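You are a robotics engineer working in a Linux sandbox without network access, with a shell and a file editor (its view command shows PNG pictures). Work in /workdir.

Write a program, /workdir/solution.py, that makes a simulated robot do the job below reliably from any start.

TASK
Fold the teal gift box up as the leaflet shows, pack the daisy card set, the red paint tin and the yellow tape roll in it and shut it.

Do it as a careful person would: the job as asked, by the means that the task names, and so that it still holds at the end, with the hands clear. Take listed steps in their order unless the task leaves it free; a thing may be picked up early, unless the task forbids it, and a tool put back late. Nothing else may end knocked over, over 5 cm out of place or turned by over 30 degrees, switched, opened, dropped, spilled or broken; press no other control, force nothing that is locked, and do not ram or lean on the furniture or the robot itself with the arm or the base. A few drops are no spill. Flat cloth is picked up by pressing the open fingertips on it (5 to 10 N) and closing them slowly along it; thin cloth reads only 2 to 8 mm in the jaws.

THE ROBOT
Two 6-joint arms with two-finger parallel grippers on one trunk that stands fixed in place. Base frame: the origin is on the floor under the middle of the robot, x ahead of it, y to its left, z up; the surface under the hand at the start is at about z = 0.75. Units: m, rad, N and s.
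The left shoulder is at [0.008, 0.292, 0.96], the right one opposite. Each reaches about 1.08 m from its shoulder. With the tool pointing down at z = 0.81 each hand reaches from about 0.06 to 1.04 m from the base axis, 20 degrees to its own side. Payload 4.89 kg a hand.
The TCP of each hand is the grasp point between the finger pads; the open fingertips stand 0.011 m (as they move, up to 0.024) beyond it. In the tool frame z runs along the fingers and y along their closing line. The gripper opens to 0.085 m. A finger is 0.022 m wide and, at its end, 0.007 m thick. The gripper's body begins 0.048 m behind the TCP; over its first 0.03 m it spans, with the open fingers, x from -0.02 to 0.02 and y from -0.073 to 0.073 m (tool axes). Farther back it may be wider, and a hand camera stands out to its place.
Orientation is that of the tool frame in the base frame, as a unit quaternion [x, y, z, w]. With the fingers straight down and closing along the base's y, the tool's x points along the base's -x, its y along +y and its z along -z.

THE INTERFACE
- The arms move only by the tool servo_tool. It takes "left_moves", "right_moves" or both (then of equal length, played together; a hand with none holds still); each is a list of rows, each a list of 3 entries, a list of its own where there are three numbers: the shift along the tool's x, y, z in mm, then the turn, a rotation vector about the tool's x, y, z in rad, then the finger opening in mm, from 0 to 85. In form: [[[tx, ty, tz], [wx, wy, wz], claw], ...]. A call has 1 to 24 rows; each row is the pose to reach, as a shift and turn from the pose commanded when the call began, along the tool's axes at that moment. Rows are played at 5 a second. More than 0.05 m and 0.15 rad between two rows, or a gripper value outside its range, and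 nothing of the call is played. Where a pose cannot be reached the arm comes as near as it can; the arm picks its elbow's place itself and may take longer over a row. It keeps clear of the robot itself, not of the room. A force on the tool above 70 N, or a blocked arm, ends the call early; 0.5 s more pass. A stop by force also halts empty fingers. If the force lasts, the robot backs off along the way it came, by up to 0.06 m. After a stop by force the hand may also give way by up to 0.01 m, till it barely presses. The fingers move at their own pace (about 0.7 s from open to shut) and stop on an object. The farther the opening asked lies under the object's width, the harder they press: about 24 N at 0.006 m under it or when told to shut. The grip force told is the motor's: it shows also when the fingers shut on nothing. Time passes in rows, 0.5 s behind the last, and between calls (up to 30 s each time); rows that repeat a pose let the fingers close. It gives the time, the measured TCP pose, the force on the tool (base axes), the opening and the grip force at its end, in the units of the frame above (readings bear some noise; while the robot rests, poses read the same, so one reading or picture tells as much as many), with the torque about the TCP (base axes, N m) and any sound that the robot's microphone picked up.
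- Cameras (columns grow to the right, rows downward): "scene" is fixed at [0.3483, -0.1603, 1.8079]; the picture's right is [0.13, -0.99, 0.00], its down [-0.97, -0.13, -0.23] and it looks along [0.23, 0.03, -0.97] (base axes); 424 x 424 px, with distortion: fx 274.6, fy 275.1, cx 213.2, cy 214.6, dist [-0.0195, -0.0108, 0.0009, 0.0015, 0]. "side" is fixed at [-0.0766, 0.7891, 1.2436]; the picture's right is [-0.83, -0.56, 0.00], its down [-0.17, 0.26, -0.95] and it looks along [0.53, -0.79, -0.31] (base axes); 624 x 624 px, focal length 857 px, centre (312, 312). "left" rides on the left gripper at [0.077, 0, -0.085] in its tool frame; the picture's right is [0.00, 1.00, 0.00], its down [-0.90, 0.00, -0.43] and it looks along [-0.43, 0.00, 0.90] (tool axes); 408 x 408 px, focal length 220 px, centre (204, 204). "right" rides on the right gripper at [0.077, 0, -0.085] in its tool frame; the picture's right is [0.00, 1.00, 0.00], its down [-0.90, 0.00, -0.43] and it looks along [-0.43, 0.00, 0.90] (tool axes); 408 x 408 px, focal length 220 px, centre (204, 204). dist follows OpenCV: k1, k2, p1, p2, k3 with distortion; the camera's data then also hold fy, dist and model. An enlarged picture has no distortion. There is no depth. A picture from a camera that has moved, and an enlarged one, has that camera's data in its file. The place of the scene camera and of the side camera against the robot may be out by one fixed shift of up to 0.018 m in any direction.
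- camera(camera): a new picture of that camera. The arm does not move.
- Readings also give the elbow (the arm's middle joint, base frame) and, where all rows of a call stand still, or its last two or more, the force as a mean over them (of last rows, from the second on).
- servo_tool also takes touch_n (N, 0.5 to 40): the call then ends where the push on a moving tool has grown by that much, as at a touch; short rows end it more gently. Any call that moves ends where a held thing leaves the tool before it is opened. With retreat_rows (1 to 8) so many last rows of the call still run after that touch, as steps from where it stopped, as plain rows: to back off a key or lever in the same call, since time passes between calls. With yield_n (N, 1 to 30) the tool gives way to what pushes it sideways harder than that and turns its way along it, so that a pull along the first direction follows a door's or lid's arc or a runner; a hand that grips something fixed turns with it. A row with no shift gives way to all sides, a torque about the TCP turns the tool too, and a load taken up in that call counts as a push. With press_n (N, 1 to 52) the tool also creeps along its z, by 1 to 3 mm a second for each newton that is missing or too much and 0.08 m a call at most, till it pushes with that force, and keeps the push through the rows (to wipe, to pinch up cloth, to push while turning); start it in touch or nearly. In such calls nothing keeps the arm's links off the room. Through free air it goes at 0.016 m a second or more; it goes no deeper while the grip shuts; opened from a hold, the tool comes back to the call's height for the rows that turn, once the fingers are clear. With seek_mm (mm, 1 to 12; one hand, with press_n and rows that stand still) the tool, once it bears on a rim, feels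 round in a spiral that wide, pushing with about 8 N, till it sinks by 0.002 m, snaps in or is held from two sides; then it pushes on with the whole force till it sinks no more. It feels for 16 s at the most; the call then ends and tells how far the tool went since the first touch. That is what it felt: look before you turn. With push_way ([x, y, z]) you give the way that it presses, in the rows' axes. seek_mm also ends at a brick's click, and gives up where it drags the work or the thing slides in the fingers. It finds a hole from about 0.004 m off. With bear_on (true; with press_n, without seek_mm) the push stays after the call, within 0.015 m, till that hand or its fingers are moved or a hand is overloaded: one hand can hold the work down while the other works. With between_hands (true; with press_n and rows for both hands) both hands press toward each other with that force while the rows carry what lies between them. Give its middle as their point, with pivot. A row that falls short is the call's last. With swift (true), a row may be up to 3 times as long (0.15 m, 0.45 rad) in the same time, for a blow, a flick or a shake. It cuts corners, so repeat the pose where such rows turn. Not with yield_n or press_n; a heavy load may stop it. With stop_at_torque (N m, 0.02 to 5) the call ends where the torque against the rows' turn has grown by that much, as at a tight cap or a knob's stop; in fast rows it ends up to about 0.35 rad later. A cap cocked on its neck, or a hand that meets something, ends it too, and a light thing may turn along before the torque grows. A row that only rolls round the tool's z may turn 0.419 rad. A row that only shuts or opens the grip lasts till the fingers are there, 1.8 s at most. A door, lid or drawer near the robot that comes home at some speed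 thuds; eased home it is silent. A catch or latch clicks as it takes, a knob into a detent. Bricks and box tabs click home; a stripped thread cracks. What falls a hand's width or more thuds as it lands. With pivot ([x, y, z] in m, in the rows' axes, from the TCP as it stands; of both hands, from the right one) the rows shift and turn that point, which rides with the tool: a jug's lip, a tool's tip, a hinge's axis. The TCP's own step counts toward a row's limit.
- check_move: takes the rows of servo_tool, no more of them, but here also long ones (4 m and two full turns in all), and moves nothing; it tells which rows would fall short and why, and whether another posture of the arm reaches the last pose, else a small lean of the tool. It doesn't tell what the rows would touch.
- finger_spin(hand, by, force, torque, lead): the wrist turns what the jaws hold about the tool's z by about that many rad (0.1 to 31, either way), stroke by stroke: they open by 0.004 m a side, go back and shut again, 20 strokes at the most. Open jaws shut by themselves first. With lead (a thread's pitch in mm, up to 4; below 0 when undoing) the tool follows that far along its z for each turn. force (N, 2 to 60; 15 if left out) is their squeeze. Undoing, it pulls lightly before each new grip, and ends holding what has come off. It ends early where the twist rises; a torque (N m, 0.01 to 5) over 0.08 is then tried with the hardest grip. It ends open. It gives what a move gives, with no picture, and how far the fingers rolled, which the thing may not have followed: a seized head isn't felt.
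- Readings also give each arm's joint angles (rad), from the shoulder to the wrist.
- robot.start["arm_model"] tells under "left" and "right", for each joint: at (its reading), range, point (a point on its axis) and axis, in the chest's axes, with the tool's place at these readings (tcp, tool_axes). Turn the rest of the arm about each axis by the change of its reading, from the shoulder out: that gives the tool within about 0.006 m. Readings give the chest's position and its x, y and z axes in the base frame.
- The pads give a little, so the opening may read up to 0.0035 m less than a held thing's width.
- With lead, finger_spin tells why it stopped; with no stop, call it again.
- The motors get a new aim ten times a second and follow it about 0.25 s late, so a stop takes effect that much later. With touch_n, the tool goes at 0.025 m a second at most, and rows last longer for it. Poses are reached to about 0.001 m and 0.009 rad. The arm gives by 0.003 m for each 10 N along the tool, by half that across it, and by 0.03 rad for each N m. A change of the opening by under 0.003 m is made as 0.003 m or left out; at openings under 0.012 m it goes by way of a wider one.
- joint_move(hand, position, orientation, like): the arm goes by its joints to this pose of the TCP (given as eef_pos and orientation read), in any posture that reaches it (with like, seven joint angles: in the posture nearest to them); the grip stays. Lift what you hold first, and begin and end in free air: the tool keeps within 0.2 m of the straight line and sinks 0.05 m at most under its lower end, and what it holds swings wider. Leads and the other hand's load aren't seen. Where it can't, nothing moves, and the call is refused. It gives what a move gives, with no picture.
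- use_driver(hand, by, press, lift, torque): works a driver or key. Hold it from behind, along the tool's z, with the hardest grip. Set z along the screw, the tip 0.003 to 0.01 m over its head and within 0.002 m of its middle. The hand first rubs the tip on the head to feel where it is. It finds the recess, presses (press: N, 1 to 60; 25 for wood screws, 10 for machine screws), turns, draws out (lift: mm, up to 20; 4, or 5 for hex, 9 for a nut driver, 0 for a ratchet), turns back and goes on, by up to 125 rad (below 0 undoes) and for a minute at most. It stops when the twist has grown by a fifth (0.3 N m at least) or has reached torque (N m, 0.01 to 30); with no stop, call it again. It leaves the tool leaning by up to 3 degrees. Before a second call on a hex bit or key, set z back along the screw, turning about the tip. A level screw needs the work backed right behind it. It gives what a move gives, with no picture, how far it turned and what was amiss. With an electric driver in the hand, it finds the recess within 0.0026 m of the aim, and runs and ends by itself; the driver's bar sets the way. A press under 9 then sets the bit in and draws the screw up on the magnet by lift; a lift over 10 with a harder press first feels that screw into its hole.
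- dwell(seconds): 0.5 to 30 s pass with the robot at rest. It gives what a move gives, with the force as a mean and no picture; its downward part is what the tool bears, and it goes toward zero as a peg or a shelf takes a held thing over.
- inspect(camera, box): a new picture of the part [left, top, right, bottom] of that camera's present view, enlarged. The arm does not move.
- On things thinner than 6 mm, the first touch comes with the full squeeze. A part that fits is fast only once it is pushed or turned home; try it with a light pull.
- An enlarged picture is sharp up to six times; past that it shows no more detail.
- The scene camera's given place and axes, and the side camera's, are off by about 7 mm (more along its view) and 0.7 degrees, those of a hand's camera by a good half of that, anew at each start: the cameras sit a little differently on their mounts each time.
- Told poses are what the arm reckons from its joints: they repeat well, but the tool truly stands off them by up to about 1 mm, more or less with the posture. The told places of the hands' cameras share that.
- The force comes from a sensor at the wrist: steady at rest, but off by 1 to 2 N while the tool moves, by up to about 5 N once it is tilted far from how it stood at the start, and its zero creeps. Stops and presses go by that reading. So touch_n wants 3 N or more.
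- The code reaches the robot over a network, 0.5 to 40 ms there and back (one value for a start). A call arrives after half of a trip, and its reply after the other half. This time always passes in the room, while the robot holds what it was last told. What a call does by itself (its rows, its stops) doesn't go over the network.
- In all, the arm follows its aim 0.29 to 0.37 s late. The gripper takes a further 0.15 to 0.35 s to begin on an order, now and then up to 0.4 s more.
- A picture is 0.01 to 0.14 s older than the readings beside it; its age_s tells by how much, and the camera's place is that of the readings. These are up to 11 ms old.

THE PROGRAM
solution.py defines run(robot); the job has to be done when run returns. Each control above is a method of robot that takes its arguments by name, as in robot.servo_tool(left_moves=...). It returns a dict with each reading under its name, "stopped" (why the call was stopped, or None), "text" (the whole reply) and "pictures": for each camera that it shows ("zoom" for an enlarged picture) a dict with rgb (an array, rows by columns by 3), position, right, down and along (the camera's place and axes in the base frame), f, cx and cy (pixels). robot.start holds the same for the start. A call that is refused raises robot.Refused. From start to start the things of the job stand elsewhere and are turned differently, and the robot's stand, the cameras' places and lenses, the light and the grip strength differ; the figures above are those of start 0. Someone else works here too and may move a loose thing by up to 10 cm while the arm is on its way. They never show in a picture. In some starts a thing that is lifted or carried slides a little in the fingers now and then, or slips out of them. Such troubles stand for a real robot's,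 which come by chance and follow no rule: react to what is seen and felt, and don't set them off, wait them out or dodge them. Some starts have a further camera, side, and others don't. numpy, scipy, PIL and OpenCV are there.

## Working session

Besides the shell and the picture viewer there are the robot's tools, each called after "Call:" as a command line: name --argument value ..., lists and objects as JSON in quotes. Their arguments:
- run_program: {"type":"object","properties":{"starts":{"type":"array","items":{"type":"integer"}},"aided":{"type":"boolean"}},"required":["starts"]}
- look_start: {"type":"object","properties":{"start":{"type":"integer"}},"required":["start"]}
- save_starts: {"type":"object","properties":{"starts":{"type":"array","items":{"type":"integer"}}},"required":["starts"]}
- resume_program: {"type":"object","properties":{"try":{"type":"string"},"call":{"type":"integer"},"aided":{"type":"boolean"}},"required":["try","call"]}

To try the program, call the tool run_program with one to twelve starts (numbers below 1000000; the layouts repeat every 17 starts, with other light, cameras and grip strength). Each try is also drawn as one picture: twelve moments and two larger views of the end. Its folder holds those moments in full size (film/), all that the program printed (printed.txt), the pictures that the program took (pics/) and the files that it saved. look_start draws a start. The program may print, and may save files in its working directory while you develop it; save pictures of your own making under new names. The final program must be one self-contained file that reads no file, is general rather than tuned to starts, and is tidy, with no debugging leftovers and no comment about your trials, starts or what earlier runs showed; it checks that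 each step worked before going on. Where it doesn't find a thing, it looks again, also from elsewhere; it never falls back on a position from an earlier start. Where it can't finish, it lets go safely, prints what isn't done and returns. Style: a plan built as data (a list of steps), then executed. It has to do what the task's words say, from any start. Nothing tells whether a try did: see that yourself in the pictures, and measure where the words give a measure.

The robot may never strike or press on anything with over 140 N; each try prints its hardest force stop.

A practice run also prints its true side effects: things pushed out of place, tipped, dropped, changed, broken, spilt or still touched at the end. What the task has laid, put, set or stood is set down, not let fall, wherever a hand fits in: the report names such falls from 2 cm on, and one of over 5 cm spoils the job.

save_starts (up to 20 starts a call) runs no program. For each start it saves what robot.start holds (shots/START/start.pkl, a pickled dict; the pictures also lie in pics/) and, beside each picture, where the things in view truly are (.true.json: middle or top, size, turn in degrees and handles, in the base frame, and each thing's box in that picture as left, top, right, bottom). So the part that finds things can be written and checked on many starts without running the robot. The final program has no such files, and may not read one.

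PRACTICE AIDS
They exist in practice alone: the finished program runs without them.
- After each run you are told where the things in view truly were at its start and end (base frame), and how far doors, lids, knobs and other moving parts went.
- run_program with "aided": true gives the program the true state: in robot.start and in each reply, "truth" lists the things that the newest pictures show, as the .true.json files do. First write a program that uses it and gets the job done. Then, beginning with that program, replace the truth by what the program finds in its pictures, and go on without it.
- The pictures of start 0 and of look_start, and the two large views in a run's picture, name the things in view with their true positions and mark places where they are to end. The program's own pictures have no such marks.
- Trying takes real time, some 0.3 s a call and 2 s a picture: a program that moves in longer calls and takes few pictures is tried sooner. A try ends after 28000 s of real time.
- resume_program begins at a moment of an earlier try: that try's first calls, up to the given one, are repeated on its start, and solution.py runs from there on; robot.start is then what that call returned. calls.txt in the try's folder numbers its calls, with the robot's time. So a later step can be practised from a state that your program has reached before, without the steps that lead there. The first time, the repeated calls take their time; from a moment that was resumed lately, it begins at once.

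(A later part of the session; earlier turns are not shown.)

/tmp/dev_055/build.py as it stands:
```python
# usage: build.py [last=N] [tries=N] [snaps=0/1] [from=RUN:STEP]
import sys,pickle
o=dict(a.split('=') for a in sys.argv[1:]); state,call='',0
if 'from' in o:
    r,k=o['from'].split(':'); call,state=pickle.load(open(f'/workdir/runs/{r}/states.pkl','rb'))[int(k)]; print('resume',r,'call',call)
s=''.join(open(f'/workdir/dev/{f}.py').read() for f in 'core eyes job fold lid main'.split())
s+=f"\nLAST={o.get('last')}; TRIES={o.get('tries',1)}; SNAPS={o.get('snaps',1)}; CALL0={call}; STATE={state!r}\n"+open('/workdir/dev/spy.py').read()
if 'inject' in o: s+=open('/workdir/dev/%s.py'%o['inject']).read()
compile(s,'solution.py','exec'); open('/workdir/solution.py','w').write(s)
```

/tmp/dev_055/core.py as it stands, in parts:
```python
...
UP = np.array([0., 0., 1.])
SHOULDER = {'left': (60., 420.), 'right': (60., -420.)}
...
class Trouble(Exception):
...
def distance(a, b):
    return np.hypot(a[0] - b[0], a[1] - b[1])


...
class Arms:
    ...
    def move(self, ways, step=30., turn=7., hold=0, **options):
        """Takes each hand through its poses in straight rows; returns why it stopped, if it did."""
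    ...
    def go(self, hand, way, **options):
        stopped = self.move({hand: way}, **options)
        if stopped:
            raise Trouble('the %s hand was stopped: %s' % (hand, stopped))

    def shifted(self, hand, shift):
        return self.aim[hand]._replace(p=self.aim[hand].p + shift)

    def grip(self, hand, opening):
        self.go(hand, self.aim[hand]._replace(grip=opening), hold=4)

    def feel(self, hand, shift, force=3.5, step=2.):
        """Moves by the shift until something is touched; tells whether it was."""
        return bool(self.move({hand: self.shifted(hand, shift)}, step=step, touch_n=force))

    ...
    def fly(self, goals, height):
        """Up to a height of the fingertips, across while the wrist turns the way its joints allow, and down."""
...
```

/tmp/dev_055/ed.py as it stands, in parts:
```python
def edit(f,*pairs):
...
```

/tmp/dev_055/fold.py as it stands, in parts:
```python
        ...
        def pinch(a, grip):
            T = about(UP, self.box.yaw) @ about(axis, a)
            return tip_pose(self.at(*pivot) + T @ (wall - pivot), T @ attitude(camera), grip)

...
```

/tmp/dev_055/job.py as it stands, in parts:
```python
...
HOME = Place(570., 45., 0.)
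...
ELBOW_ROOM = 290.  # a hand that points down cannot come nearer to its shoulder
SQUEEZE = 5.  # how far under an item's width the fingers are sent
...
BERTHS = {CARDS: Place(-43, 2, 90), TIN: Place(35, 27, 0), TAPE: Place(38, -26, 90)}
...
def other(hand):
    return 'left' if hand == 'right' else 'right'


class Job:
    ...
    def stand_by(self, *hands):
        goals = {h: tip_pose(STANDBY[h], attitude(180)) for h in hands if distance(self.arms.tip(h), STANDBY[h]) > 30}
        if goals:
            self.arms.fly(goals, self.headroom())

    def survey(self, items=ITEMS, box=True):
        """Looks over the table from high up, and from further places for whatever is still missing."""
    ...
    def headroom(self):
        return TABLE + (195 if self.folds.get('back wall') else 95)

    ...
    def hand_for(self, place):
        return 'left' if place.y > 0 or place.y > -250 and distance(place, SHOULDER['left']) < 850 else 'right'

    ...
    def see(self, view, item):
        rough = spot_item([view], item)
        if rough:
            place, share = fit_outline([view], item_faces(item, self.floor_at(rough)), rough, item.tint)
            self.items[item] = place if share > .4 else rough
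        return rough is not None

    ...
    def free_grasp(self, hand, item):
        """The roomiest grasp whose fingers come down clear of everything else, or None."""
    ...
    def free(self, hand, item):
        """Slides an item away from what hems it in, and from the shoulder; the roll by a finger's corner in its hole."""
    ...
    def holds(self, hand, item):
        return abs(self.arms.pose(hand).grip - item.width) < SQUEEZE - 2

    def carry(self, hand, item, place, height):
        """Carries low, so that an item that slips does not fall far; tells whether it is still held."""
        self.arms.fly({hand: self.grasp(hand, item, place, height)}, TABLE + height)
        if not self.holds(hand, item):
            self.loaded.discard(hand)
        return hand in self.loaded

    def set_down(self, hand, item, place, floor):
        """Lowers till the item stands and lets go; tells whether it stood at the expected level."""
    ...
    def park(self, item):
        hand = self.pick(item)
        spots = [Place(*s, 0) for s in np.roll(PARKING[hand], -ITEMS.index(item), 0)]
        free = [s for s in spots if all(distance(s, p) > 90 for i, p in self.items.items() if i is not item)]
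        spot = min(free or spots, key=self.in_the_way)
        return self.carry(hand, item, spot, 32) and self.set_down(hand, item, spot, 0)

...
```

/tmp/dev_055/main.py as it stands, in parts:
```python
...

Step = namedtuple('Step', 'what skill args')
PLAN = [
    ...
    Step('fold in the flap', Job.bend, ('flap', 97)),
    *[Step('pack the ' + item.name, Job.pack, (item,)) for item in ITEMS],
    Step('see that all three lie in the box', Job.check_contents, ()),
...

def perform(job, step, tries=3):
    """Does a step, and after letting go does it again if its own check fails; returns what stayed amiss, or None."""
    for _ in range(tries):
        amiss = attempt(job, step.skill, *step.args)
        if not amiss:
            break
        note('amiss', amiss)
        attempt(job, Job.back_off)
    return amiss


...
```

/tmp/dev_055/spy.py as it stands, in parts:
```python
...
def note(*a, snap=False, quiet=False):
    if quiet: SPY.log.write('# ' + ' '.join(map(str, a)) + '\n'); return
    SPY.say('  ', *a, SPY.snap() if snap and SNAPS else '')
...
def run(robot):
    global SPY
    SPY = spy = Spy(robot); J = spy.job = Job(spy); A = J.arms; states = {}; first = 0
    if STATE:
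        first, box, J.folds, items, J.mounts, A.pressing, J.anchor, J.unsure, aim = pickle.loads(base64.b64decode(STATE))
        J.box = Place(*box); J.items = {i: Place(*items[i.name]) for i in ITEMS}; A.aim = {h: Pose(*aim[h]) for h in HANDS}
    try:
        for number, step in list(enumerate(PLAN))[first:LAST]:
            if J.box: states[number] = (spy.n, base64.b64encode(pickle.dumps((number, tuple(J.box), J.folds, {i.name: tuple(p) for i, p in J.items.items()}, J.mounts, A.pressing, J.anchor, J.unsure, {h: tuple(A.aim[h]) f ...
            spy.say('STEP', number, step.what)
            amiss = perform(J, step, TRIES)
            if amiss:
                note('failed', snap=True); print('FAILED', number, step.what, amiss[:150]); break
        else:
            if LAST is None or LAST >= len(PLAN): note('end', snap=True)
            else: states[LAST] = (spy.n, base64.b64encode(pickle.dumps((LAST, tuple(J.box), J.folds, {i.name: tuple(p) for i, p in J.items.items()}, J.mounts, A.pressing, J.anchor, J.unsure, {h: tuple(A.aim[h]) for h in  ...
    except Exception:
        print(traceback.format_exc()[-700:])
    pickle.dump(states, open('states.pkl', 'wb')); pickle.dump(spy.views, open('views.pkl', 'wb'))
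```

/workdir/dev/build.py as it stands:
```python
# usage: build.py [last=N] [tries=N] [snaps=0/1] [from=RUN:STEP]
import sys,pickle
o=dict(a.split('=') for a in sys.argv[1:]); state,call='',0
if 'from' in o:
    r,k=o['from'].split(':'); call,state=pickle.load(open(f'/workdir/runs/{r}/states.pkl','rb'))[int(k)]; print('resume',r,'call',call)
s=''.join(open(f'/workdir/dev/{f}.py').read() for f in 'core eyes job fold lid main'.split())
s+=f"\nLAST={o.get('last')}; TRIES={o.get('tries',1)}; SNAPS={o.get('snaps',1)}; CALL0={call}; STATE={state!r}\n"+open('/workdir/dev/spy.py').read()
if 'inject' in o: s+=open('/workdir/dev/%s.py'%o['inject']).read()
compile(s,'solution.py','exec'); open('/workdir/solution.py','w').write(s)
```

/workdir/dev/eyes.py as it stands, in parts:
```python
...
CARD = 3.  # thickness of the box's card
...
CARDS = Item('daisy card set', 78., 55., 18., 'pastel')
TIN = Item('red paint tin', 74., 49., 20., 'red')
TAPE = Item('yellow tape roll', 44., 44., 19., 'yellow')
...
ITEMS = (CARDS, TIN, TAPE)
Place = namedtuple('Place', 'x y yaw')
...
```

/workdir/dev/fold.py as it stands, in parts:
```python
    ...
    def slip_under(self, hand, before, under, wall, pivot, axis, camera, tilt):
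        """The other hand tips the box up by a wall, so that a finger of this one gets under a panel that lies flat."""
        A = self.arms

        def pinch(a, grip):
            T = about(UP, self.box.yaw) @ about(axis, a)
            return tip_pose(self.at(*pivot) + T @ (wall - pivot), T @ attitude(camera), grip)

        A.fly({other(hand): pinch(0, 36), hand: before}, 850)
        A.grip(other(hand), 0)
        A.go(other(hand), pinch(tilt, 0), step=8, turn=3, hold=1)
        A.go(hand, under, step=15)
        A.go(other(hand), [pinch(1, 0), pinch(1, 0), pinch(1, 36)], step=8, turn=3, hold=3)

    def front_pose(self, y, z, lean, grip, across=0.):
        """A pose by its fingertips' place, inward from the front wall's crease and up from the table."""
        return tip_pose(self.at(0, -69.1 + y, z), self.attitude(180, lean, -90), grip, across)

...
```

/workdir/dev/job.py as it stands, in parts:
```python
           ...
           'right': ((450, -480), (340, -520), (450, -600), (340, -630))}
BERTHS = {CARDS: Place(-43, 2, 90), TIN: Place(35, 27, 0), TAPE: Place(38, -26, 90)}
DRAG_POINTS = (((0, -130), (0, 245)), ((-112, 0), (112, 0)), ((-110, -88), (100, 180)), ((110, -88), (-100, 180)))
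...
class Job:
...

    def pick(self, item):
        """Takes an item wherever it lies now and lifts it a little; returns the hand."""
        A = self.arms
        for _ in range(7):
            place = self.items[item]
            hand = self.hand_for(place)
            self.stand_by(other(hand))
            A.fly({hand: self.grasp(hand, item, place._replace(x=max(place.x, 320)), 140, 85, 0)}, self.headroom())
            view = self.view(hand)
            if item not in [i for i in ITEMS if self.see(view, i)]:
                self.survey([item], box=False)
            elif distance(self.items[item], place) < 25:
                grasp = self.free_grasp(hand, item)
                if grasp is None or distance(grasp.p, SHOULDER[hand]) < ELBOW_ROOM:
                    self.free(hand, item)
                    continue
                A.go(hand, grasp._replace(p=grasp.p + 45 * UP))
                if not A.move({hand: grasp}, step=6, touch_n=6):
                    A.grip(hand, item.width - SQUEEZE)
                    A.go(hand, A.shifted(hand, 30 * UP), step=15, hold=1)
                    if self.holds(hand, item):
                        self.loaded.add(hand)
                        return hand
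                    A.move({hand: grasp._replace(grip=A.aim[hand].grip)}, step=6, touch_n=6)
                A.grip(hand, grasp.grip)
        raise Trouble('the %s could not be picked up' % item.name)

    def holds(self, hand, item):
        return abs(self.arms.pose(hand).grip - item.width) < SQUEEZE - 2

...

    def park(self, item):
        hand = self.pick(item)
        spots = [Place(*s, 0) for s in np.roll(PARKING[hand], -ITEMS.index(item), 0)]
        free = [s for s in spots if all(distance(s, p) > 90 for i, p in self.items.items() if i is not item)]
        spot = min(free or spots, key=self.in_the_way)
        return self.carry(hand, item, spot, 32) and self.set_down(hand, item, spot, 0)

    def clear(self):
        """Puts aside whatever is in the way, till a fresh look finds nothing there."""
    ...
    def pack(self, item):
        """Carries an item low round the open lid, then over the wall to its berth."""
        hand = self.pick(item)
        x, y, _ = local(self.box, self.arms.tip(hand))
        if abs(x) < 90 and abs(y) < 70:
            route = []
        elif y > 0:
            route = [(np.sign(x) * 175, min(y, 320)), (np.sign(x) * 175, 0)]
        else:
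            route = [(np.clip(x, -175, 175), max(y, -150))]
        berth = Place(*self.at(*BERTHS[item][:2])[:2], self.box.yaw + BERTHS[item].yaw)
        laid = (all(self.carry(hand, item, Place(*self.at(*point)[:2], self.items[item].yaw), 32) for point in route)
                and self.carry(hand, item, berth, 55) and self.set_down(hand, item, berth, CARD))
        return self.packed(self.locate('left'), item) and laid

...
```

View /tmp/m.png

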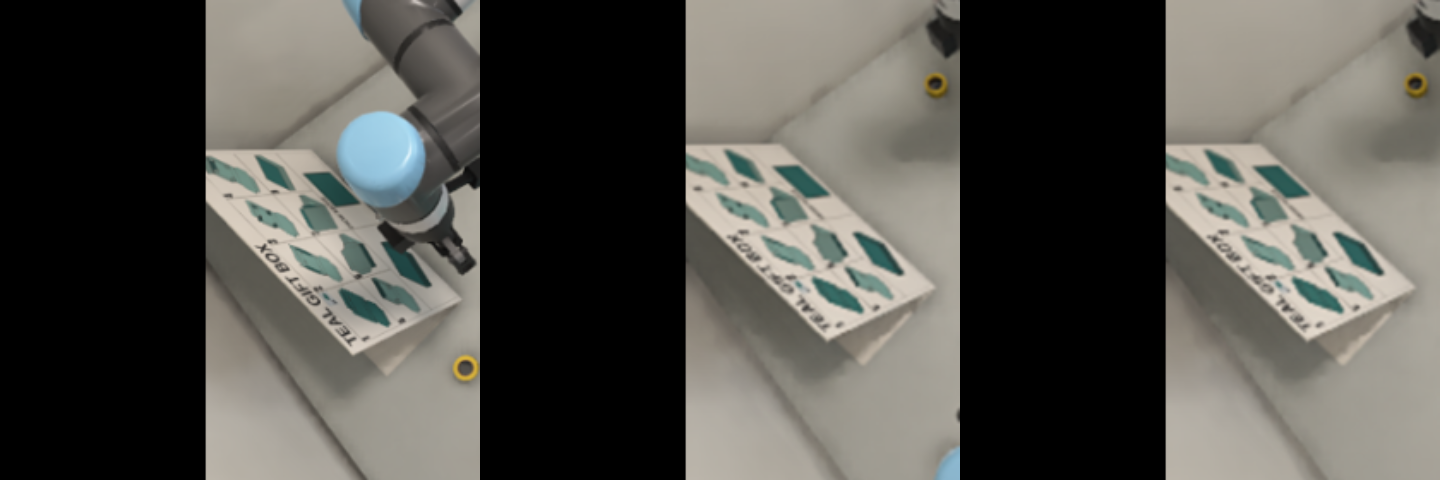

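```bash
cd /workdir; python3 - <<'E'
import sys; sys.path.insert(0,'dev'); from ed import edit
edit('job',
("BERTHS = {CARDS: Place(-43, 2, 90), TIN: Place(35, 27, 0), TAPE: Place(38, -26, 90)}",
 "BERTHS = {CARDS: Place(43, 2, 90), TIN: Place(-35, 27, 0), TAPE: Place(-38, -26, 90)}"),
(("    def pick(self, item):","    def holds("),'''    def take(self, hand, item, grasp):
        """Comes down as far as it can, closes and lifts a little; tells whether the item came along."""
        A = self.arms
        A.go(hand, grasp._replace(p=grasp.p + 45 * UP))
        if A.move({hand: grasp}, step=6, touch_n=6):
            A.go(hand, A.shifted(hand, 4 * UP))
        A.grip(hand, item.width - SQUEEZE)
        A.go(hand, A.shifted(hand, 30 * UP), step=15, hold=1)
        if self.holds(hand, item):
            self.loaded.add(hand)
            return True
        A.feel(hand, -30 * UP, 6, 6)
        A.grip(hand, grasp.grip)
        return False

    def pick(self, item):
        """Takes an item wherever it lies now, sliding it free where need be; returns the hand."""
        misses = 0
        for _ in range(8):
            place = self.items[item]
            hand = self.hand_for(place)
            self.stand_by(other(hand))
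            self.arms.fly({hand: self.grasp(hand, item, place._replace(x=max(place.x, 320)), 140, 85, 0)}, self.headroom())
            view = self.view(hand)
            if item not in [i for i in ITEMS if self.see(view, i)]:
                self.survey([item], box=False)
            elif distance(self.items[item], place) < 25:
                grasp = self.free_grasp(hand, item)
                if grasp is None or misses == 2 or distance(grasp.p, SHOULDER[hand]) < ELBOW_ROOM:
                    self.free(hand, item)
                    misses = 0
                elif self.take(hand, item, grasp):
                    return hand
                else:
                    misses += 1
        raise Trouble('the %s could not be picked up' % item.name)

'''),
("""        spot = min(free or spots, key=self.in_the_way)
        return self.carry(hand, item, spot, 32) and self.set_down(hand, item, spot, 0)
""","""        spot = min(free or spots, key=self.in_the_way)
        route = [self.items[item]._replace(x=HOME.x)] * int(self.items[item].x > HOME.x + 30) + [spot]
        return all(self.carry(hand, item, place, 32) for place in route) and self.set_down(hand, item, spot, 0)
"""),
("""    def park(self, item):
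""",'''    def park(self, item):
        """Puts an item aside; one from the far half of the table is first drawn in, clear of the leaflet."""
'''),
(("""        if abs(x) < 90 and abs(y) < 70:
            route = []""","        berth = Place("),"""        lane = 175 if x > 0 and y > -110 else -175
        route = [] if abs(x) < 90 and abs(y) < 70 else [(lane, np.clip(y, -150, 320)), (lane, BERTHS[item].y)]
"""),
('"""Carries an item low round the open lid, then over the wall to its berth."""','"""Carries an item low round the open lid, then over a side wall to its berth."""'),
)
edit('fold',
(("        A.fly({other(hand): pinch(0, 36), hand: before}, 850)","    def front_pose"),'''        tipping = other(hand)
        A.fly({tipping: pinch(0, 36), hand: before}, 850)
        A.grip(tipping, 0)
        for mover, pose, step in ((tipping, pinch(tilt, 0), 8), (hand, under, 15)):
            A.go(mover, pose, step=step, turn=3, hold=1)
            if A.pose(tipping).grip < CARD / 2:
                A.go(hand, before, step=15)
                raise Trouble('the box slipped out of the %s hand' % tipping)
        A.move({tipping: pinch(1, 0)}, step=8, turn=3, hold=1, patience=0)
        A.grip(tipping, 36)

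'''))
edit('main',
("Step = namedtuple('Step', 'what skill args')","Step = namedtuple('Step', 'what skill args tries', defaults=((), 4))"),
("Step('pack the ' + item.name, Job.pack, (item,))","Step('pack the ' + item.name, Job.pack, (item,), tries=7)"),
(", ()),","),"),
("def perform(job, step, tries=3):","def perform(job, step):"),
("for _ in range(tries):","for _ in range(step.tries):"))
edit('spy',("perform(J, step, TRIES)","perform(J, step._replace(tries=TRIES or step.tries))"))
E
sed -n 1,25p dev/main.py; python3 dev/build.py last=1 tries=0 snaps=0
```

```text
    def back_off(self):
        """Sets down what is carried, opens both hands and takes them straight up."""
        A = self.arms
        for hand in sorted(HANDS, key=lambda h: h in A.pressing):
            A.ease(hand)
            room = 14 if hand in self.loaded else 50
            if hand in self.loaded:
                self.loaded.remove(hand)
                A.feel(hand, (TABLE - A.tip(hand)[2]) * UP, step=5)
            A.aim[hand] = A.pose(hand)
            A.move({hand: A.aim[hand]._replace(grip=min(85, A.aim[hand].grip + room))}, hold=4)
            A.move({hand: A.shifted(hand, max(0, TABLE + 120 - A.tip(hand)[2]) * UP)}, step=12)

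    def retire(self):
        self.stand_by(*HANDS)
        return all(self.arms.tip(hand)[2] > self.headroom() for hand in HANDS)


# ---------------------------------------------------------------- the plan

Step = namedtuple('Step', 'what skill args tries', defaults=((), 4))
PLAN = [
    Step('clear the way for the blank', Job.clear),
    Step('bring the blank in front of the robot', Job.bring),
```

Call:
run_program --starts '[1009]' --aided true

```text
start 1009: the program ran to its end; ended at 123 s after 71 calls; force stops 0; side effects: none; picture: runs/056_start1009/film.png
truly, at the start (base frame, m): teal gift box middle [0.548, -0.13, 0.751], turned 100.0 degrees; daisy card set middle [0.575, 0.126, 0.759], turned -11.0 degrees; teal gift box inside top [0.547, -0.13, 0.753], turned 100.0 degrees; red paint tin middle [0.782, 0.001, 0.76], turned 166.0 degrees; yellow tape roll middle [0.773, -0.157, 0.759], turned -66.0 degrees; teal gift box left front ear middle [0.655, -0.223, 0.751], turned to 0.0 degrees (shut 90.0, open 0.0); teal gift box left side middle [0.567, -0.239, 0.751], turned to 0.0 degrees (shut 90.0, open 0.0); leaflet middle [0.822, -0.456, 0.883], turned -84.0 degrees; teal gift box front wall middle [0.635, -0.114, 0.751], turned to -0.0 degrees (shut 90.0, open 0.0); teal gift box left back ear middle [0.481, -0.254, 0.751], turned to 0.0 degrees (shut 90.0, open 0.0); teal gift box wall top middle [0.657, -0.11, 0.751], turned to -0.0 degrees (shut 90.0, open 0.0); teal gift box inner wall middle [0.679, -0.107, 0.751], turned to 0.0 degrees (shut 90.0, open 0.0); teal gift box right front ear middle [0.617, -0.006, 0.751], turned to 0.0 degrees (shut 90.0, open 0.0); teal gift box right side middle [0.529,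 -0.021, 0.751], turned to 0.0 degrees (shut 90.0, open 0.0); teal gift box back wall middle [0.461, -0.145, 0.751], turned to -0.0 degrees (shut 90.0, open 0.0); teal gift box left lid wing middle [0.395, -0.259, 0.751], turned to 0.0 degrees (shut 90.0, open 0.0)
truly, at the end (base frame, m): teal gift box middle [0.548, -0.13, 0.751], turned 100.0 degrees; daisy card set middle [0.428, 0.47, 0.759], turned 0.0 degrees; teal gift box inside top [0.547, -0.13, 0.753], turned 100.0 degrees; red paint tin middle [0.429, 0.574, 0.76], turned 180.0 degrees; yellow tape roll middle [0.452, -0.599, 0.759], turned -73.0 degrees; teal gift box back wall middle [0.461, -0.145, 0.751], turned to -0.0 degrees (shut 90.0, open 0.0)
truly, parts that move: teal gift box left front ear turns from 90 (shut) to 0 (open) degrees: 0 at the start, 0 to 0 on the way, 0 at the end; teal gift box left side turns from 90 (shut) to 0 (open) degrees: 0 at the start, 0 to 0 on the way, 0 at the end; teal gift box front wall turns from 90 (shut) to 0 (open) degrees: -0 at the start, -0 to -0 on the way, -0 at the end; teal gift box left back ear turns from 90 (shut) to 0 (open) degrees: 0 at the start, 0 to 0 on the way, 0 at the end; teal gift box wall top turns from 90 (shut) to 0 (open) degrees: -0 at the start, -0 to -0 on the way, -0 at the end; teal gift box inner wall turns from 90 (shut) to 0 (open) degrees: 0 at the start, 0 to 0 on the way, 0 at the end; teal gift box right front ear turns from 90 (shut) to 0 (open) degrees: 0 at the start, 0 to 0 on the way, 0 at the end; teal gift box right side turns from 90 (shut) to 0 (open) degrees: 0 at the start, 0 to 0 on the way, 0 at the end
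```

```bash
cd /workdir; cat > /tmp/c.py <<'E'
import cv2,glob,numpy as np
F=sorted(glob.glob('/workdir/runs/056_start1009/film/*.png')); G=sorted(glob.glob('/workdir/runs/055_start1009/film/*.png'))
T=[]
for f in (F[0],F[-1],G[-1]):
    i=cv2.resize(cv2.imread(f)[110:270,120:280],(480,480),interpolation=cv2.INTER_CUBIC)
    cv2.line(i,(0,300),(480,300),(0,0,255),1); T.append(i)
cv2.imwrite('/tmp/m.png',np.hstack(T))
E
python3 /tmp/c.py; cut -c1-150 runs/056_start1009/notes.txt
```

```text
[0 0s] STEP 0 clear the way for the blank
[9 15s]    see red True [780.2  -4.4 -14. ] err[-1.8 -5.4 -0. ] 
[9 15s]    see yellow True [ 771.  -160.6    0. ] err[-2.  -3.6 66. ] 
[17 32s]    set 0.2 43.2 17.9 
[23 44s]    see red True [785.1   4.5 -13.8] err[3.1 3.5 0.2] 
[31 62s]    set -0.3 48.5 18.2 
[37 70s]    see pastel True [578.8 129.6 -10.9] err[3.8 3.6 0.1] 
[46 85s]    see pastel True [666.3 127.9 -11.1] err[ 4.3  3.9 -0.1] 
[49 88s]    see pastel True [665.8 127.7 -11.2] err[ 3.8  3.7 -0.2] 
[57 106s]    set 0.5 54.7 18.2 
```

View /tmp/m.png

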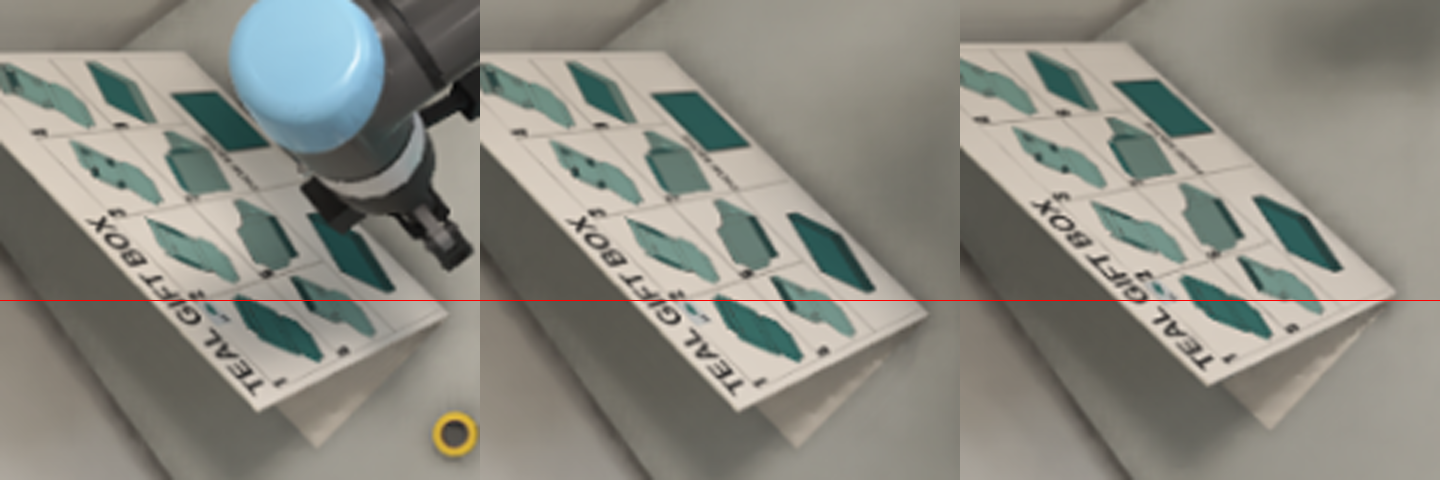

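```bash
cd /workdir; python3 dev/build.py tries=0 snaps=0
```

```text
(no output)
```

Call:
run_program --starts '[1008,1017,1016]' --aided true

```text
start 1008: the program ran to its end; ended at 856 s after 392 calls; force stops 0; side effects: none; picture: runs/057_start1008/film.png
truly, at the start (base frame, m): teal gift box middle [0.497, -0.067, 0.751], turned -127.0 degrees; daisy card set middle [0.512, 0.138, 0.759], turned -79.0 degrees; teal gift box inside top [0.499, -0.068, 0.753], turned -127.0 degrees; red paint tin middle [0.619, 0.128, 0.76], turned 38.0 degrees; yellow tape roll middle [0.53, -0.381, 0.759], turned -93.0 degrees; teal gift box right lid wing middle [0.576, -0.253, 0.751], turned to 0.0 degrees (shut 90.0, open 0.0); teal gift box left front ear middle [0.492, 0.075, 0.751], turned to 0.0 degrees (shut 90.0, open 0.0); teal gift box lid flap middle [0.697, -0.217, 0.751], turned to 0.0 degrees (shut 90.0, open 0.0); teal gift box lid middle [0.634, -0.17, 0.751], turned to 0.0 degrees (shut 90.0, open 0.0); teal gift box right back ear middle [0.501, -0.208, 0.751], turned to 0.0 degrees (shut 90.0, open 0.0); teal gift box left side middle [0.564, 0.021, 0.751], turned to 0.0 degrees (shut 90.0, open 0.0); teal gift box back wall middle [0.568, -0.12, 0.751], turned to -0.0 degrees (shut 90.0, open 0.0); teal gift box left back ear middle [0.633, -0.032, 0.751], turned to 0.0 degrees (shut 90.0, open 0.0); leaflet middle [0.805, -0.499, 0.883], turned -101.0 degrees; teal gift box right side middle [0.431, -0.156, 0.751], turned to 0.0 degrees (shut 90.0, open 0.0); teal gift box left lid wing middle [0.697, -0.091, 0.751], turned to 0.0 degrees (shut 90.0, open 0.0)
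truly, at the end (base frame, m): teal gift box middle [0.582, 0.04, 0.751], turned -1.0 degrees; daisy card set middle [0.627, 0.042, 0.762], turned -90.0 degrees; teal gift box inside top [0.582, 0.042, 0.753], turned -1.0 degrees; red paint tin middle [0.55, 0.067, 0.763], turned 0.0 degrees; yellow tape roll middle [0.545, 0.011, 0.762], turned -108.0 degrees; teal gift box left back ear middle [0.513, 0.107, 0.771], turned to 89.2 degrees (shut 90.0, open 0.0); teal gift box back wall middle [0.583, 0.11, 0.771], turned to 86.7 degrees (shut 90.0, open 0.0); leaflet middle [0.805, -0.499, 0.883], turned -101.0 degrees; teal gift box right back ear middle [0.653, 0.106, 0.771], turned to 89.2 degrees (shut 90.0, open 0.0); teal gift box lid middle [0.582, 0.047, 0.789], turned to 93.7 degrees (shut 90.0, open 0.0); teal gift box left lid wing middle [0.497, 0.046, 0.775], turned to 96.4 degrees (shut 90.0, open 0.0); teal gift box left side middle [0.491, 0.041, 0.771], turned to 89.1 degrees (shut 90.0, open 0.0)
truly, parts that move: teal gift box right lid wing turns from 90 (shut) to 0 (open) degrees: 0 at the start, 0 to 168.3 on the way, 98.2 at the end; teal gift box left front ear turns from 90 (shut) to 0 (open) degrees: 0 at the start, -78.9 to 150.2 on the way, 89.5 at the end; teal gift box lid flap turns from 90 (shut) to 0 (open) degrees: 0 at the start, -1.2 to 96.9 on the way, 85.4 at the end; teal gift box lid turns from 90 (shut) to 0 (open) degrees: 0 at the start, 0 to 93.7 on the way, 93.7 at the end; teal gift box right back ear turns from 90 (shut) to 0 (open) degrees: 0 at the start, -78.1 to 152.3 on the way, 89.2 at the end; teal gift box left side turns from 90 (shut) to 0 (open) degrees: 0 at the start, 0 to 161.4 on the way, 89.1 at the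 end; teal gift box back wall turns from 90 (shut) to 0 (open) degrees: -0 at the start, -0.3 to 90.7 on the way, 86.7 at the end; teal gift box left back ear turns from 90 (shut) to 0 (open) degrees: 0 at the start, -78.9 to 154.9 on the way, 89.2 at the end

start 1017: the program ran to its end; ended at 800 s after 385 calls; force stops 0; side effects: none; picture: runs/057_start1017/film.png
truly, at the start (base frame, m): teal gift box middle [0.501, -0.187, 0.751], turned -70.0 degrees; daisy card set middle [0.566, 0.042, 0.759], turned 34.0 degrees; teal gift box inside top [0.502, -0.186, 0.753], turned -70.0 degrees; red paint tin middle [0.715, 0.036, 0.76], turned 153.0 degrees; yellow tape roll middle [0.616, -0.395, 0.759], turned -61.0 degrees; teal gift box right side middle [0.539, -0.29, 0.751], turned to 0.0 degrees (shut 90.0, open 0.0); teal gift box right front ear middle [0.455, -0.321, 0.751], turned to 0.0 degrees (shut 90.0, open 0.0); teal gift box right back ear middle [0.621, -0.26, 0.751], turned to 0.0 degrees (shut 90.0, open 0.0); teal gift box front wall middle [0.418, -0.217, 0.751], turned to -0.0 degrees (shut 90.0, open 0.0); teal gift box right lid wing middle [0.699, -0.221, 0.751], turned to 0.0 degrees (shut 90.0, open 0.0); leaflet middle [0.801, -0.542, 0.883], turned -98.0 degrees; teal gift box wall top middle [0.397, -0.225, 0.751], turned to -0.0 degrees (shut 90.0, open 0.0); teal gift box back wall middle [0.584, -0.156, 0.751], turned to -0.0 degrees (shut 90.0, open 0.0); teal gift box inner wall middle [0.376, -0.232, 0.751], turned to 0.0 degrees (shut 90.0, open 0.0); teal gift box left lid wing middle [0.629, -0.032, 0.751], turned to 0.0 degrees (shut 90.0, open 0.0); teal gift box left back ear middle [0.545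, -0.053, 0.751], turned to 0.0 degrees (shut 90.0, open 0.0)
truly, at the end (base frame, m): teal gift box middle [0.582, 0.039, 0.751], turned -1.0 degrees; daisy card set middle [0.627, 0.039, 0.762], turned -91.0 degrees; teal gift box inside top [0.582, 0.041, 0.753], turned -1.0 degrees; red paint tin middle [0.549, 0.066, 0.763], turned 179.0 degrees; yellow tape roll middle [0.545, 0.011, 0.762], turned 42.0 degrees; teal gift box left back ear middle [0.513, 0.106, 0.77], turned to 89.2 degrees (shut 90.0, open 0.0); teal gift box back wall middle [0.583, 0.11, 0.771], turned to 86.8 degrees (shut 90.0, open 0.0); leaflet middle [0.801, -0.542, 0.883], turned -98.0 degrees; teal gift box right back ear middle [0.653, 0.105, 0.771], turned to 89.2 degrees (shut 90.0, open 0.0); teal gift box lid middle [0.583, 0.046, 0.787], turned to 95.1 degrees (shut 90.0, open 0.0); teal gift box left lid wing middle [0.497, 0.045, 0.773], turned to 94.1 degrees (shut 90.0, open 0.0); teal gift box left side middle [0.491, 0.04, 0.771], turned to 89.6 degrees (shut 90.0, open 0.0)
truly, parts that move: teal gift box right side turns from 90 (shut) to 0 (open) degrees: 0 at the start, 0 to 160.7 on the way, 89.4 at the end; teal gift box right front ear turns from 90 (shut) to 0 (open) degrees: 0 at the start, -78.4 to 152.9 on the way, 89.5 at the end; teal gift box right back ear turns from 90 (shut) to 0 (open) degrees: 0 at the start, -78.3 to 154.9 on the way, 89.2 at the end; teal gift box front wall turns from 90 (shut) to 0 (open) degrees: -0 at the start, -0 to 90.7 on the way, 89.2 at the end; teal gift box right lid wing turns from 90 (shut) to 0 (open) degrees: 0 at the start, 0 to 172 on the way, 95.1 at the end; teal gift box wall top turns from 90 (shut) to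 0 (open) degrees: -0 at the start, -0.1 to 94.7 on the way, 88.3 at the end; teal gift box back wall turns from 90 (shut) to 0 (open) degrees: -0 at the start, -0.2 to 90.7 on the way, 86.8 at the end; teal gift box inner wall turns from 90 (shut) to 0 (open) degrees: 0 at the start, 0 to 123.8 on the way, 90.7 at the end

start 1016: the program ran to its end; ended at 774 s after 365 calls; force stops 0; side effects: none; picture: runs/057_start1016/film.png
truly, at the start (base frame, m): teal gift box middle [0.62, -0.024, 0.751], turned -60.0 degrees; daisy card set middle [0.385, 0.015, 0.759], turned -100.0 degrees; teal gift box inside top [0.622, -0.023, 0.753], turned -60.0 degrees; red paint tin middle [0.419, -0.151, 0.76], turned -31.0 degrees; yellow tape roll middle [0.641, -0.32, 0.759], turned -123.0 degrees; teal gift box left side middle [0.564, 0.071, 0.751], turned to 0.0 degrees (shut 90.0, open 0.0); teal gift box left back ear middle [0.64, 0.116, 0.751], turned to 0.0 degrees (shut 90.0, open 0.0); teal gift box left front ear middle [0.488, 0.026, 0.751], turned to 0.0 degrees (shut 90.0, open 0.0); teal gift box right front ear middle [0.599, -0.164, 0.751], turned to 0.0 degrees (shut 90.0, open 0.0); teal gift box back wall middle [0.697, 0.021, 0.751], turned to -0.0 degrees (shut 90.0, open 0.0); teal gift box front wall middle [0.544, -0.069, 0.751], turned to -0.0 degrees (shut 90.0, open 0.0); teal gift box left lid wing middle [0.719, 0.151, 0.751], turned to 0.0 degrees (shut 90.0, open 0.0); leaflet middle [0.885, -0.492, 0.883], turned -101.0 degrees; teal gift box right side middle [0.676, -0.119, 0.751], turned to 0.0 degrees (shut 90.0, open 0.0); teal gift box wall top middle [0.525, -0.08, 0.751], turned to -0.0 degrees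 (shut 90.0, open 0.0); teal gift box inner wall middle [0.506, -0.091, 0.751], turned to 0.0 degrees (shut 90.0, open 0.0)
truly, at the end (base frame, m): teal gift box middle [0.583, 0.037, 0.751], turned -1.0 degrees; daisy card set middle [0.627, 0.038, 0.762], turned -92.0 degrees; teal gift box inside top [0.583, 0.039, 0.753], turned -1.0 degrees; red paint tin middle [0.551, 0.065, 0.763], turned -1.0 degrees; yellow tape roll middle [0.545, 0.008, 0.762], turned -29.0 degrees; teal gift box left back ear middle [0.515, 0.105, 0.77], turned to 89.2 degrees (shut 90.0, open 0.0); teal gift box back wall middle [0.585, 0.107, 0.771], turned to 86.8 degrees (shut 90.0, open 0.0); teal gift box right back ear middle [0.655, 0.101, 0.771], turned to 89.2 degrees (shut 90.0, open 0.0); teal gift box left lid wing middle [0.498, 0.044, 0.774], turned to 98.1 degrees (shut 90.0, open 0.0); teal gift box lid middle [0.583, 0.044, 0.787], turned to 95.0 degrees (shut 90.0, open 0.0); teal gift box left side middle [0.492, 0.04, 0.771], turned to 89.6 degrees (shut 90.0, open 0.0)
truly, parts that move: teal gift box left side turns from 90 (shut) to 0 (open) degrees: 0 at the start, 0 to 161.5 on the way, 89.6 at the end; teal gift box left back ear turns from 90 (shut) to 0 (open) degrees: 0 at the start, -78.9 to 156.2 on the way, 89.2 at the end; teal gift box left front ear turns from 90 (shut) to 0 (open) degrees: 0 at the start, -78.9 to 154.2 on the way, 89.5 at the end; teal gift box right front ear turns from 90 (shut) to 0 (open) degrees: 0 at the start, -78.2 to 155.1 on the way, 89.5 at the end; teal gift box back wall turns from 90 (shut) to 0 (open) degrees: -0 at the start, -0.3 to 90.7 on the way, 86.8 at the end; teal gift box front wall turns from 90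 (shut) to 0 (open) degrees: -0 at the start, -0 to 90.8 on the way, 89.2 at the end; teal gift box left lid wing turns from 90 (shut) to 0 (open) degrees: 0 at the start, 0 to 168.7 on the way, 98.1 at the end; teal gift box right side turns from 90 (shut) to 0 (open) degrees: 0 at the start, 0 to 160.5 on the way, 89.3 at the end
```

```bash
cd /workdir; for s in 1008 1017 1016; do echo == $s; grep -E 'amiss|TEXT|set |gap|STEP (10|19|22)' runs/057_start$s/notes.txt | cut -c1-170; done; echo; sed -n '/STEP 10 /,/STEP 11 /p' runs/057_start1008/notes.txt | cut -c1-200
```

```text
== 1008
[17 34s]    set 0.3 48.4 20.9 
[28 55s]    TEXT stopped in row 15 (left hand): the held thing left the tool; the commanded pose is now the measured one
[173 356s] STEP 10 raise the front wall
[203 425s]    TEXT stopped in row 6 (right hand): the held thing left the tool; the commanded pose is now the measured one
[204 426s]    TEXT stopped in row 1 (right hand): the held thing left the tool; the commanded pose is now the measured one
[211 442s]    TEXT heard: click, click
[279 626s] STEP 19 pack the daisy card set
[280 628s]    TEXT stopped in row 4 (right hand): the held thing left the tool; the commanded pose is now the measured one
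[300 670s]    set 2.8 54.8 20.9 
[317 704s]    set -0.9 48.4 21.2 
[334 738s]    TEXT stopped in row 7 (right hand): the held thing left the tool; the commanded pose is now the measured one
[339 750s]    amiss its check failed 
[355 781s]    set -0.3 43.2 20.9 
[360 788s] STEP 22 see that all three lie in the box
[381 833s]    TEXT stopped in row 4 (left hand): the held thing left the tool; the commanded pose is now the measured one
[391 852s]    gap 0.0 None 
== 1017
[17 32s]    set 0.6 48.3 16.9 
[31 58s]    set 0.3 55.1 17.5 
[171 332s]    TEXT stopped in row 22 (right hand): the held thing left the tool; the commanded pose is now the measured one
[183 354s] STEP 10 raise the front wall
[212 421s]    TEXT stopped in row 6 (right hand): the held thing left the tool; the commanded pose is now the measured one
[222 440s]    TEXT heard: click, click
[289 611s] STEP 19 pack the daisy card set
[290 612s]    TEXT stopped in row 4 (right hand): the held thing left the tool; the commanded pose is now the measured one
[308 647s]    set 0.6 55.1 17.4 
[325 679s]    set -0.5 48.3 17.0 
[344 718s]    set -0.8 43.2 17.3 
[351 733s] STEP 22 see that all three lie in the box
[374 778s]    TEXT stopped in row 4 (left hand): the held thing left the tool; the commanded pose is now the measured one
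[384 796s]    gap 0.0 None 
== 1016
[17 32s]    set 0.2 48.5 20.9 
[31 59s]    set -0.1 55.2 21.1 
[128 257s]    TEXT stopped in row 22 (left hand): the held thing left the tool; the commanded pose is now the measured one
[155 306s]    TEXT stopped in row 22 (right hand): the held thing left the tool; the commanded pose is now the measured one
[167 328s] STEP 10 raise the front wall
[204 411s]    TEXT heard: click, click
[272 587s] STEP 19 pack the daisy card set
[273 588s]    TEXT stopped in row 4 (right hand): the held thing left the tool; the commanded pose is now the measured one
[289 623s]    set 0.4 55.2 20.7 
[306 655s]    set 0.6 48.5 20.6 
[324 693s]    set 0.3 44.4 20.4 
[331 707s] STEP 22 see that all three lie in the box
[354 752s]    TEXT stopped in row 3 (left hand): the held thing left the tool; the commanded pose is now the measured one
[364 770s]    gap 0.0 None 

[173 356s] STEP 10 raise the front wall
[176 359s]    share right 90 
[176 359s]    located [567.9  43.5   0.4] LBE=82 LFE=80 LS=84 RBE=81 RFE=82 RS=82 err[ 2.3 -1.7  0.7] 
[188 386s]    under 
[191 394s]    front pinch 3.2 
[199 411s]    share right 90 
[199 411s]    located [566.3  46.8   1.7] FW=24 IW=51 LBE=82 LFE=80 LS=82 RBE=81 RFE=82 RS=81 err[ 1.5 -1.4  0.8] 
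[199 411s] STEP 11 roll the inner wall over till its tabs click
```

```bash
cd /workdir; cat > dev/inj3.py <<'E'

_su=Job.slip_under; _k=[0]
def slip_under(self, hand, *a):
    A=self.arms; go=A.go; _k[0]+=1; n=[0]
    def g(h, way, **o):
        go(h, way, **o)
        if o.get('turn')==3:
            n[0]+=1
            if (_k[0],n[0]) in ((1,1),(2,2),(4,1)):
                t=other(hand); go(t, A.aim[t]._replace(grip=14 if t=='left' else 18), hold=3); go(t, A.shifted(t, (8 if t=='left' else 26)*UP)); go(t, A.aim[t]._replace(grip=0), hold=4); note('let go', snap=True)
    A.go=g
    try: return _su(self, hand, *a)
    finally: A.go=go
Job.slip_under=slip_under
E
python3 dev/build.py tries=0 snaps=1 last=14 from=057_start1008:10 inject=inj3
```

```text
resume 057_start1008 call 173
```

Call:
resume_program --try "057_start1008" --call 173 --aided true

```text
start 1008: the program ran to its end; ended at 618 s after 132 calls; force stops 0; side effects: gift box is still touched; picture: runs/058_start1008/film.png
truly, at the start (base frame, m): teal gift box middle [0.497, -0.067, 0.751], turned -127.0 degrees; daisy card set middle [0.512, 0.138, 0.759], turned -79.0 degrees; teal gift box inside top [0.499, -0.068, 0.753], turned -127.0 degrees; red paint tin middle [0.619, 0.128, 0.76], turned 38.0 degrees; yellow tape roll middle [0.53, -0.381, 0.759], turned -93.0 degrees; teal gift box right lid wing middle [0.576, -0.253, 0.751], turned to 0.0 degrees (shut 90.0, open 0.0); teal gift box left front ear middle [0.492, 0.075, 0.751], turned to 0.0 degrees (shut 90.0, open 0.0); teal gift box lid flap middle [0.697, -0.217, 0.751], turned to 0.0 degrees (shut 90.0, open 0.0); teal gift box lid middle [0.634, -0.17, 0.751], turned to 0.0 degrees (shut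 90.0, open 0.0); teal gift box right back ear middle [0.501, -0.208, 0.751], turned to 0.0 degrees (shut 90.0, open 0.0); teal gift box left side middle [0.564, 0.021, 0.751], turned to 0.0 degrees (shut 90.0, open 0.0); teal gift box back wall middle [0.568, -0.12, 0.751], turned to -0.0 degrees (shut 90.0, open 0.0); teal gift box left back ear middle [0.633, -0.032, 0.751], turned to 0.0 degrees (shut 90.0, open 0.0); leaflet middle [0.805, -0.499, 0.883], turned -101.0 degrees; teal gift box right side middle [0.431, -0.156, 0.751], turned to 0.0 degrees (shut 90.0, open 0.0); teal gift box left lid wing middle [0.697, -0.091, 0.751], turned to 0.0 degrees (shut 90.0, open 0.0)
truly, at the end (base frame, m): teal gift box middle [0.581, 0.041, 0.751], turned 1.0 degrees; daisy card set middle [0.447, 0.405, 0.759], turned -16.0 degrees; teal gift box inside top [0.581, 0.043, 0.753], turned 1.0 degrees; red paint tin middle [0.431, 0.576, 0.76], turned 0.0 degrees; yellow tape roll middle [0.53, -0.381, 0.759], turned -93.0 degrees; teal gift box inner wall middle [0.582, -0.021, 0.771], turned to 93.8 degrees (shut 90.0, open 0.0); teal gift box wall top middle [0.582, -0.025, 0.79], turned to 85.1 degrees (shut 90.0, open 0.0); teal gift box front wall middle [0.582, -0.028, 0.771], turned to 89.2 degrees (shut 90.0, open 0.0); teal gift box back wall middle [0.581, 0.125, 0.764], turned to 38.9 degrees (shut 90.0, open 0.0); teal gift box right side middle [0.673, 0.042, 0.771], turned to 88.9 degrees (shut 90.0, open 0.0); teal gift box left side middle [0.49, 0.041, 0.771], turned to 89.2 degrees (shut 90.0, open 0.0); teal gift box right back ear middle [0.651, 0.11, 0.771], turned to 83.8 degrees (shut 90.0, open 0.0); teal gift box right front ear middle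 [0.65, -0.024, 0.771], turned to 89.5 degrees (shut 90.0, open 0.0); teal gift box left back ear middle [0.511, 0.109, 0.771], turned to 84.1 degrees (shut 90.0, open 0.0); teal gift box left front ear middle [0.514, -0.025, 0.771], turned to 89.5 degrees (shut 90.0, open 0.0); teal gift box lid middle [0.58, 0.188, 0.819], turned to 3.3 degrees (shut 90.0, open 0.0)
truly, parts that move: teal gift box right lid wing turns from 90 (shut) to 0 (open) degrees: 0 at the start, 0 to 0.1 on the way, 0.1 at the end; teal gift box left front ear turns from 90 (shut) to 0 (open) degrees: 0 at the start, -78.9 to 150.2 on the way, 89.5 at the end; teal gift box lid flap turns from 90 (shut) to 0 (open) degrees: 0 at the start, 0 to 1.5 on the way, 1.5 at the end; teal gift box lid turns from 90 (shut) to 0 (open) degrees: 0 at the start, -0.2 to 13.4 on the way, 3.3 at the end; teal gift box right back ear turns from 90 (shut) to 0 (open) degrees: 0 at the start, -78.1 to 152.3 on the way, 83.8 at the end; teal gift box left side turns from 90 (shut) to 0 (open) degrees: 0 at the start, 0 to 161.4 on the way, 89.2 at the end; teal gift box back wall turns from 90 (shut) to 0 (open) degrees: -0 at the start, -0.3 to 87.2 on the way, 38.9 at the end; teal gift box left back ear turns from 90 (shut) to 0 (open) degrees: 0 at the start, -78.9 to 154.9 on the way, 84.1 at the end
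```

```bash
cd /workdir; cut -c1-190 runs/058_start1008/notes.txt
```

```text
[173 0s] STEP 10 raise the front wall
[176 359s]    share right 92 
[176 359s]    located [567.9  43.7   0.4] LBE=82 LFE=80 LS=84 RBE=81 RFE=82 RS=82 err[ 2.3 -1.5  0.8] 
[186 377s]    let go LBE=82 LFE=80 LS=85 RBE=81 RFE=82 RS=82 err[ 2.1 -3.3 -0.3]
[187 378s]    amiss the box slipped out of the left hand 
[195 396s]    share right 92 
[195 396s]    located [568.   45.3   1.7] LBE=82 LFE=80 LS=85 RBE=81 RFE=82 RS=82 err[ 2.2 -1.7  1. ] 
[203 411s]    let go LBE=82 LFE=80 LS=85 RBE=81 RFE=82 RS=82 err[ 0.2 -5.3  0.1]
[204 412s]    amiss the box slipped out of the left hand 
[212 431s]    share right 93 
[212 431s]    located [569.9  48.8   2.4] LBE=82 LFE=80 LS=85 RBE=81 RFE=82 RS=82 err[ 2.1 -1.4  0.8] 
[223 454s]    under FW=6 IW=2 LBE=82 LFE=80 LS=85 RBE=81 RFE=82 RS=82 WT=3 err[ 1.5 -6.  -0.4]
[226 462s]    front pinch 3.2 
[233 478s]    share right 89 
[233 478s]    located [568.7  52.6   3.4] FW=23 IW=51 LBE=82 LFE=80 LS=82 RBE=81 RFE=82 RS=81 err[ 1.5 -1.4  0.9] 
[233 478s] STEP 11 roll the inner wall over till its tabs click
[236 488s]    level [ 1.4 -1.3  1.7] FW=86 IW=84 LBE=82 LFE=89 LS=80 RBE=81 RFE=89 RS=81 WT=8 err[ 1.7 -1.4  0.9]
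[238 490s]    roll 33.2 [ 2.8 -0.4  3.7] FW=90 IW=108 LBE=82 LFE=90 LS=80 RBE=81 RFE=90 RS=81 WT=10 err[ 1.7 -1.4  0.9]
[239 492s]    TEXT stopped in row 6 (right hand): the held thing left the tool; the commanded pose is now the measured one
[240 494s]    TEXT stopped in row 1 (right hand): the held thing left the tool; the commanded pose is now the measured one
[241 494s]    roll 26.4 [0.3 1.4 2.2] FW=89 IW=116 LBE=82 LFE=89 LS=82 RBE=81 RFE=89 RS=82 WT=18 err[ 1.7 -1.4  0.9]
[243 496s]    roll 18.4 [-1.6 14.6 14.7] FW=90 IW=119 LBE=82 LFE=89 LS=85 RBE=81 RFE=89 RS=85 WT=39 err[ 1.7 -1.4  0.9]
[245 500s]    rolled 9.2 [0.3 5.5 6.3] FW=91 IW=121 LBE=82 LFE=90 LS=87 RBE=81 RFE=90 RS=87 WT=58 err[ 1.7 -1.4  0.9]
[250 510s]    TEXT heard: click, click
[252 511s]    pressed 9.6 [ 3.8 -1.7 48.7] [ 73.1 -62.5  41. ] FW=91 IW=96 LBE=82 LFE=90 LS=89 RBE=81 RFE=90 RS=89 WT=84 err[0.8 1.3 0.6]
[254 513s]    opened 12.4 [ 4.5 -2.3 48.1] [ 72.8 -62.3  39.7] FW=91 IW=87 LBE=82 LFE=90 LS=90 RBE=81 RFE=90 RS=90 WT=94 err[0.8 1.3 0.6]
[258 520s] STEP 12 move the tray into reach
[263 531s]    share right 94 
[263 531s]    located [564.4  52.    3.5] FW=89 IW=87 LBE=82 LFE=90 LS=90 RBE=81 RFE=90 RS=90 WT=92 err[ 1.4 -0.8  0.8] 
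[270 546s]    share right 92 
[270 546s]    located [583.8  45.   -0.1] FW=89 IW=89 LBE=82 LFE=90 LS=90 RBE=81 RFE=90 RS=90 WT=90 err[ 1.  -1.   0.6] 
[270 546s] STEP 13 raise the back wall
[273 549s]    share right 91 
[273 549s]    located [583.9  44.4  -0.1] FW=89 IW=89 LBE=82 LFE=90 LS=90 RBE=81 RFE=90 RS=90 WT=90 err[ 1.1 -1.6  0.6] 
[280 562s]    let go FW=89 IW=92 LFE=90 LS=90 RBE=81 RFE=90 RS=90 WT=87 err[ 2.2  1.3 -0.2]
[281 563s]    amiss the box slipped out of the right hand 
[289 580s]    share right 95 
[289 580s]    located [583.   41.8   0.7] FW=89 IW=92 LBE=82 LFE=90 LS=90 RBE=81 RFE=90 RS=90 WT=87 err[ 1.2 -1.2  0.7] 
[301 609s]    back up [-1.1  0.2  0.5] BW=87 FW=89 IW=94 L=13 LBE=89 LS=89 RBE=89 RFE=90 RS=89 WT=85 err[1.6 0.4 0.4]
[305 618s]    share left 66 
[305 618s]    located [581.9  39.6   1.1] BW=39 FW=89 IW=94 L=3 LBE=84 LFE=90 LS=89 RBE=84 RFE=90 RS=89 WT=85 err[ 0.5 -1.8  0.8] 
```

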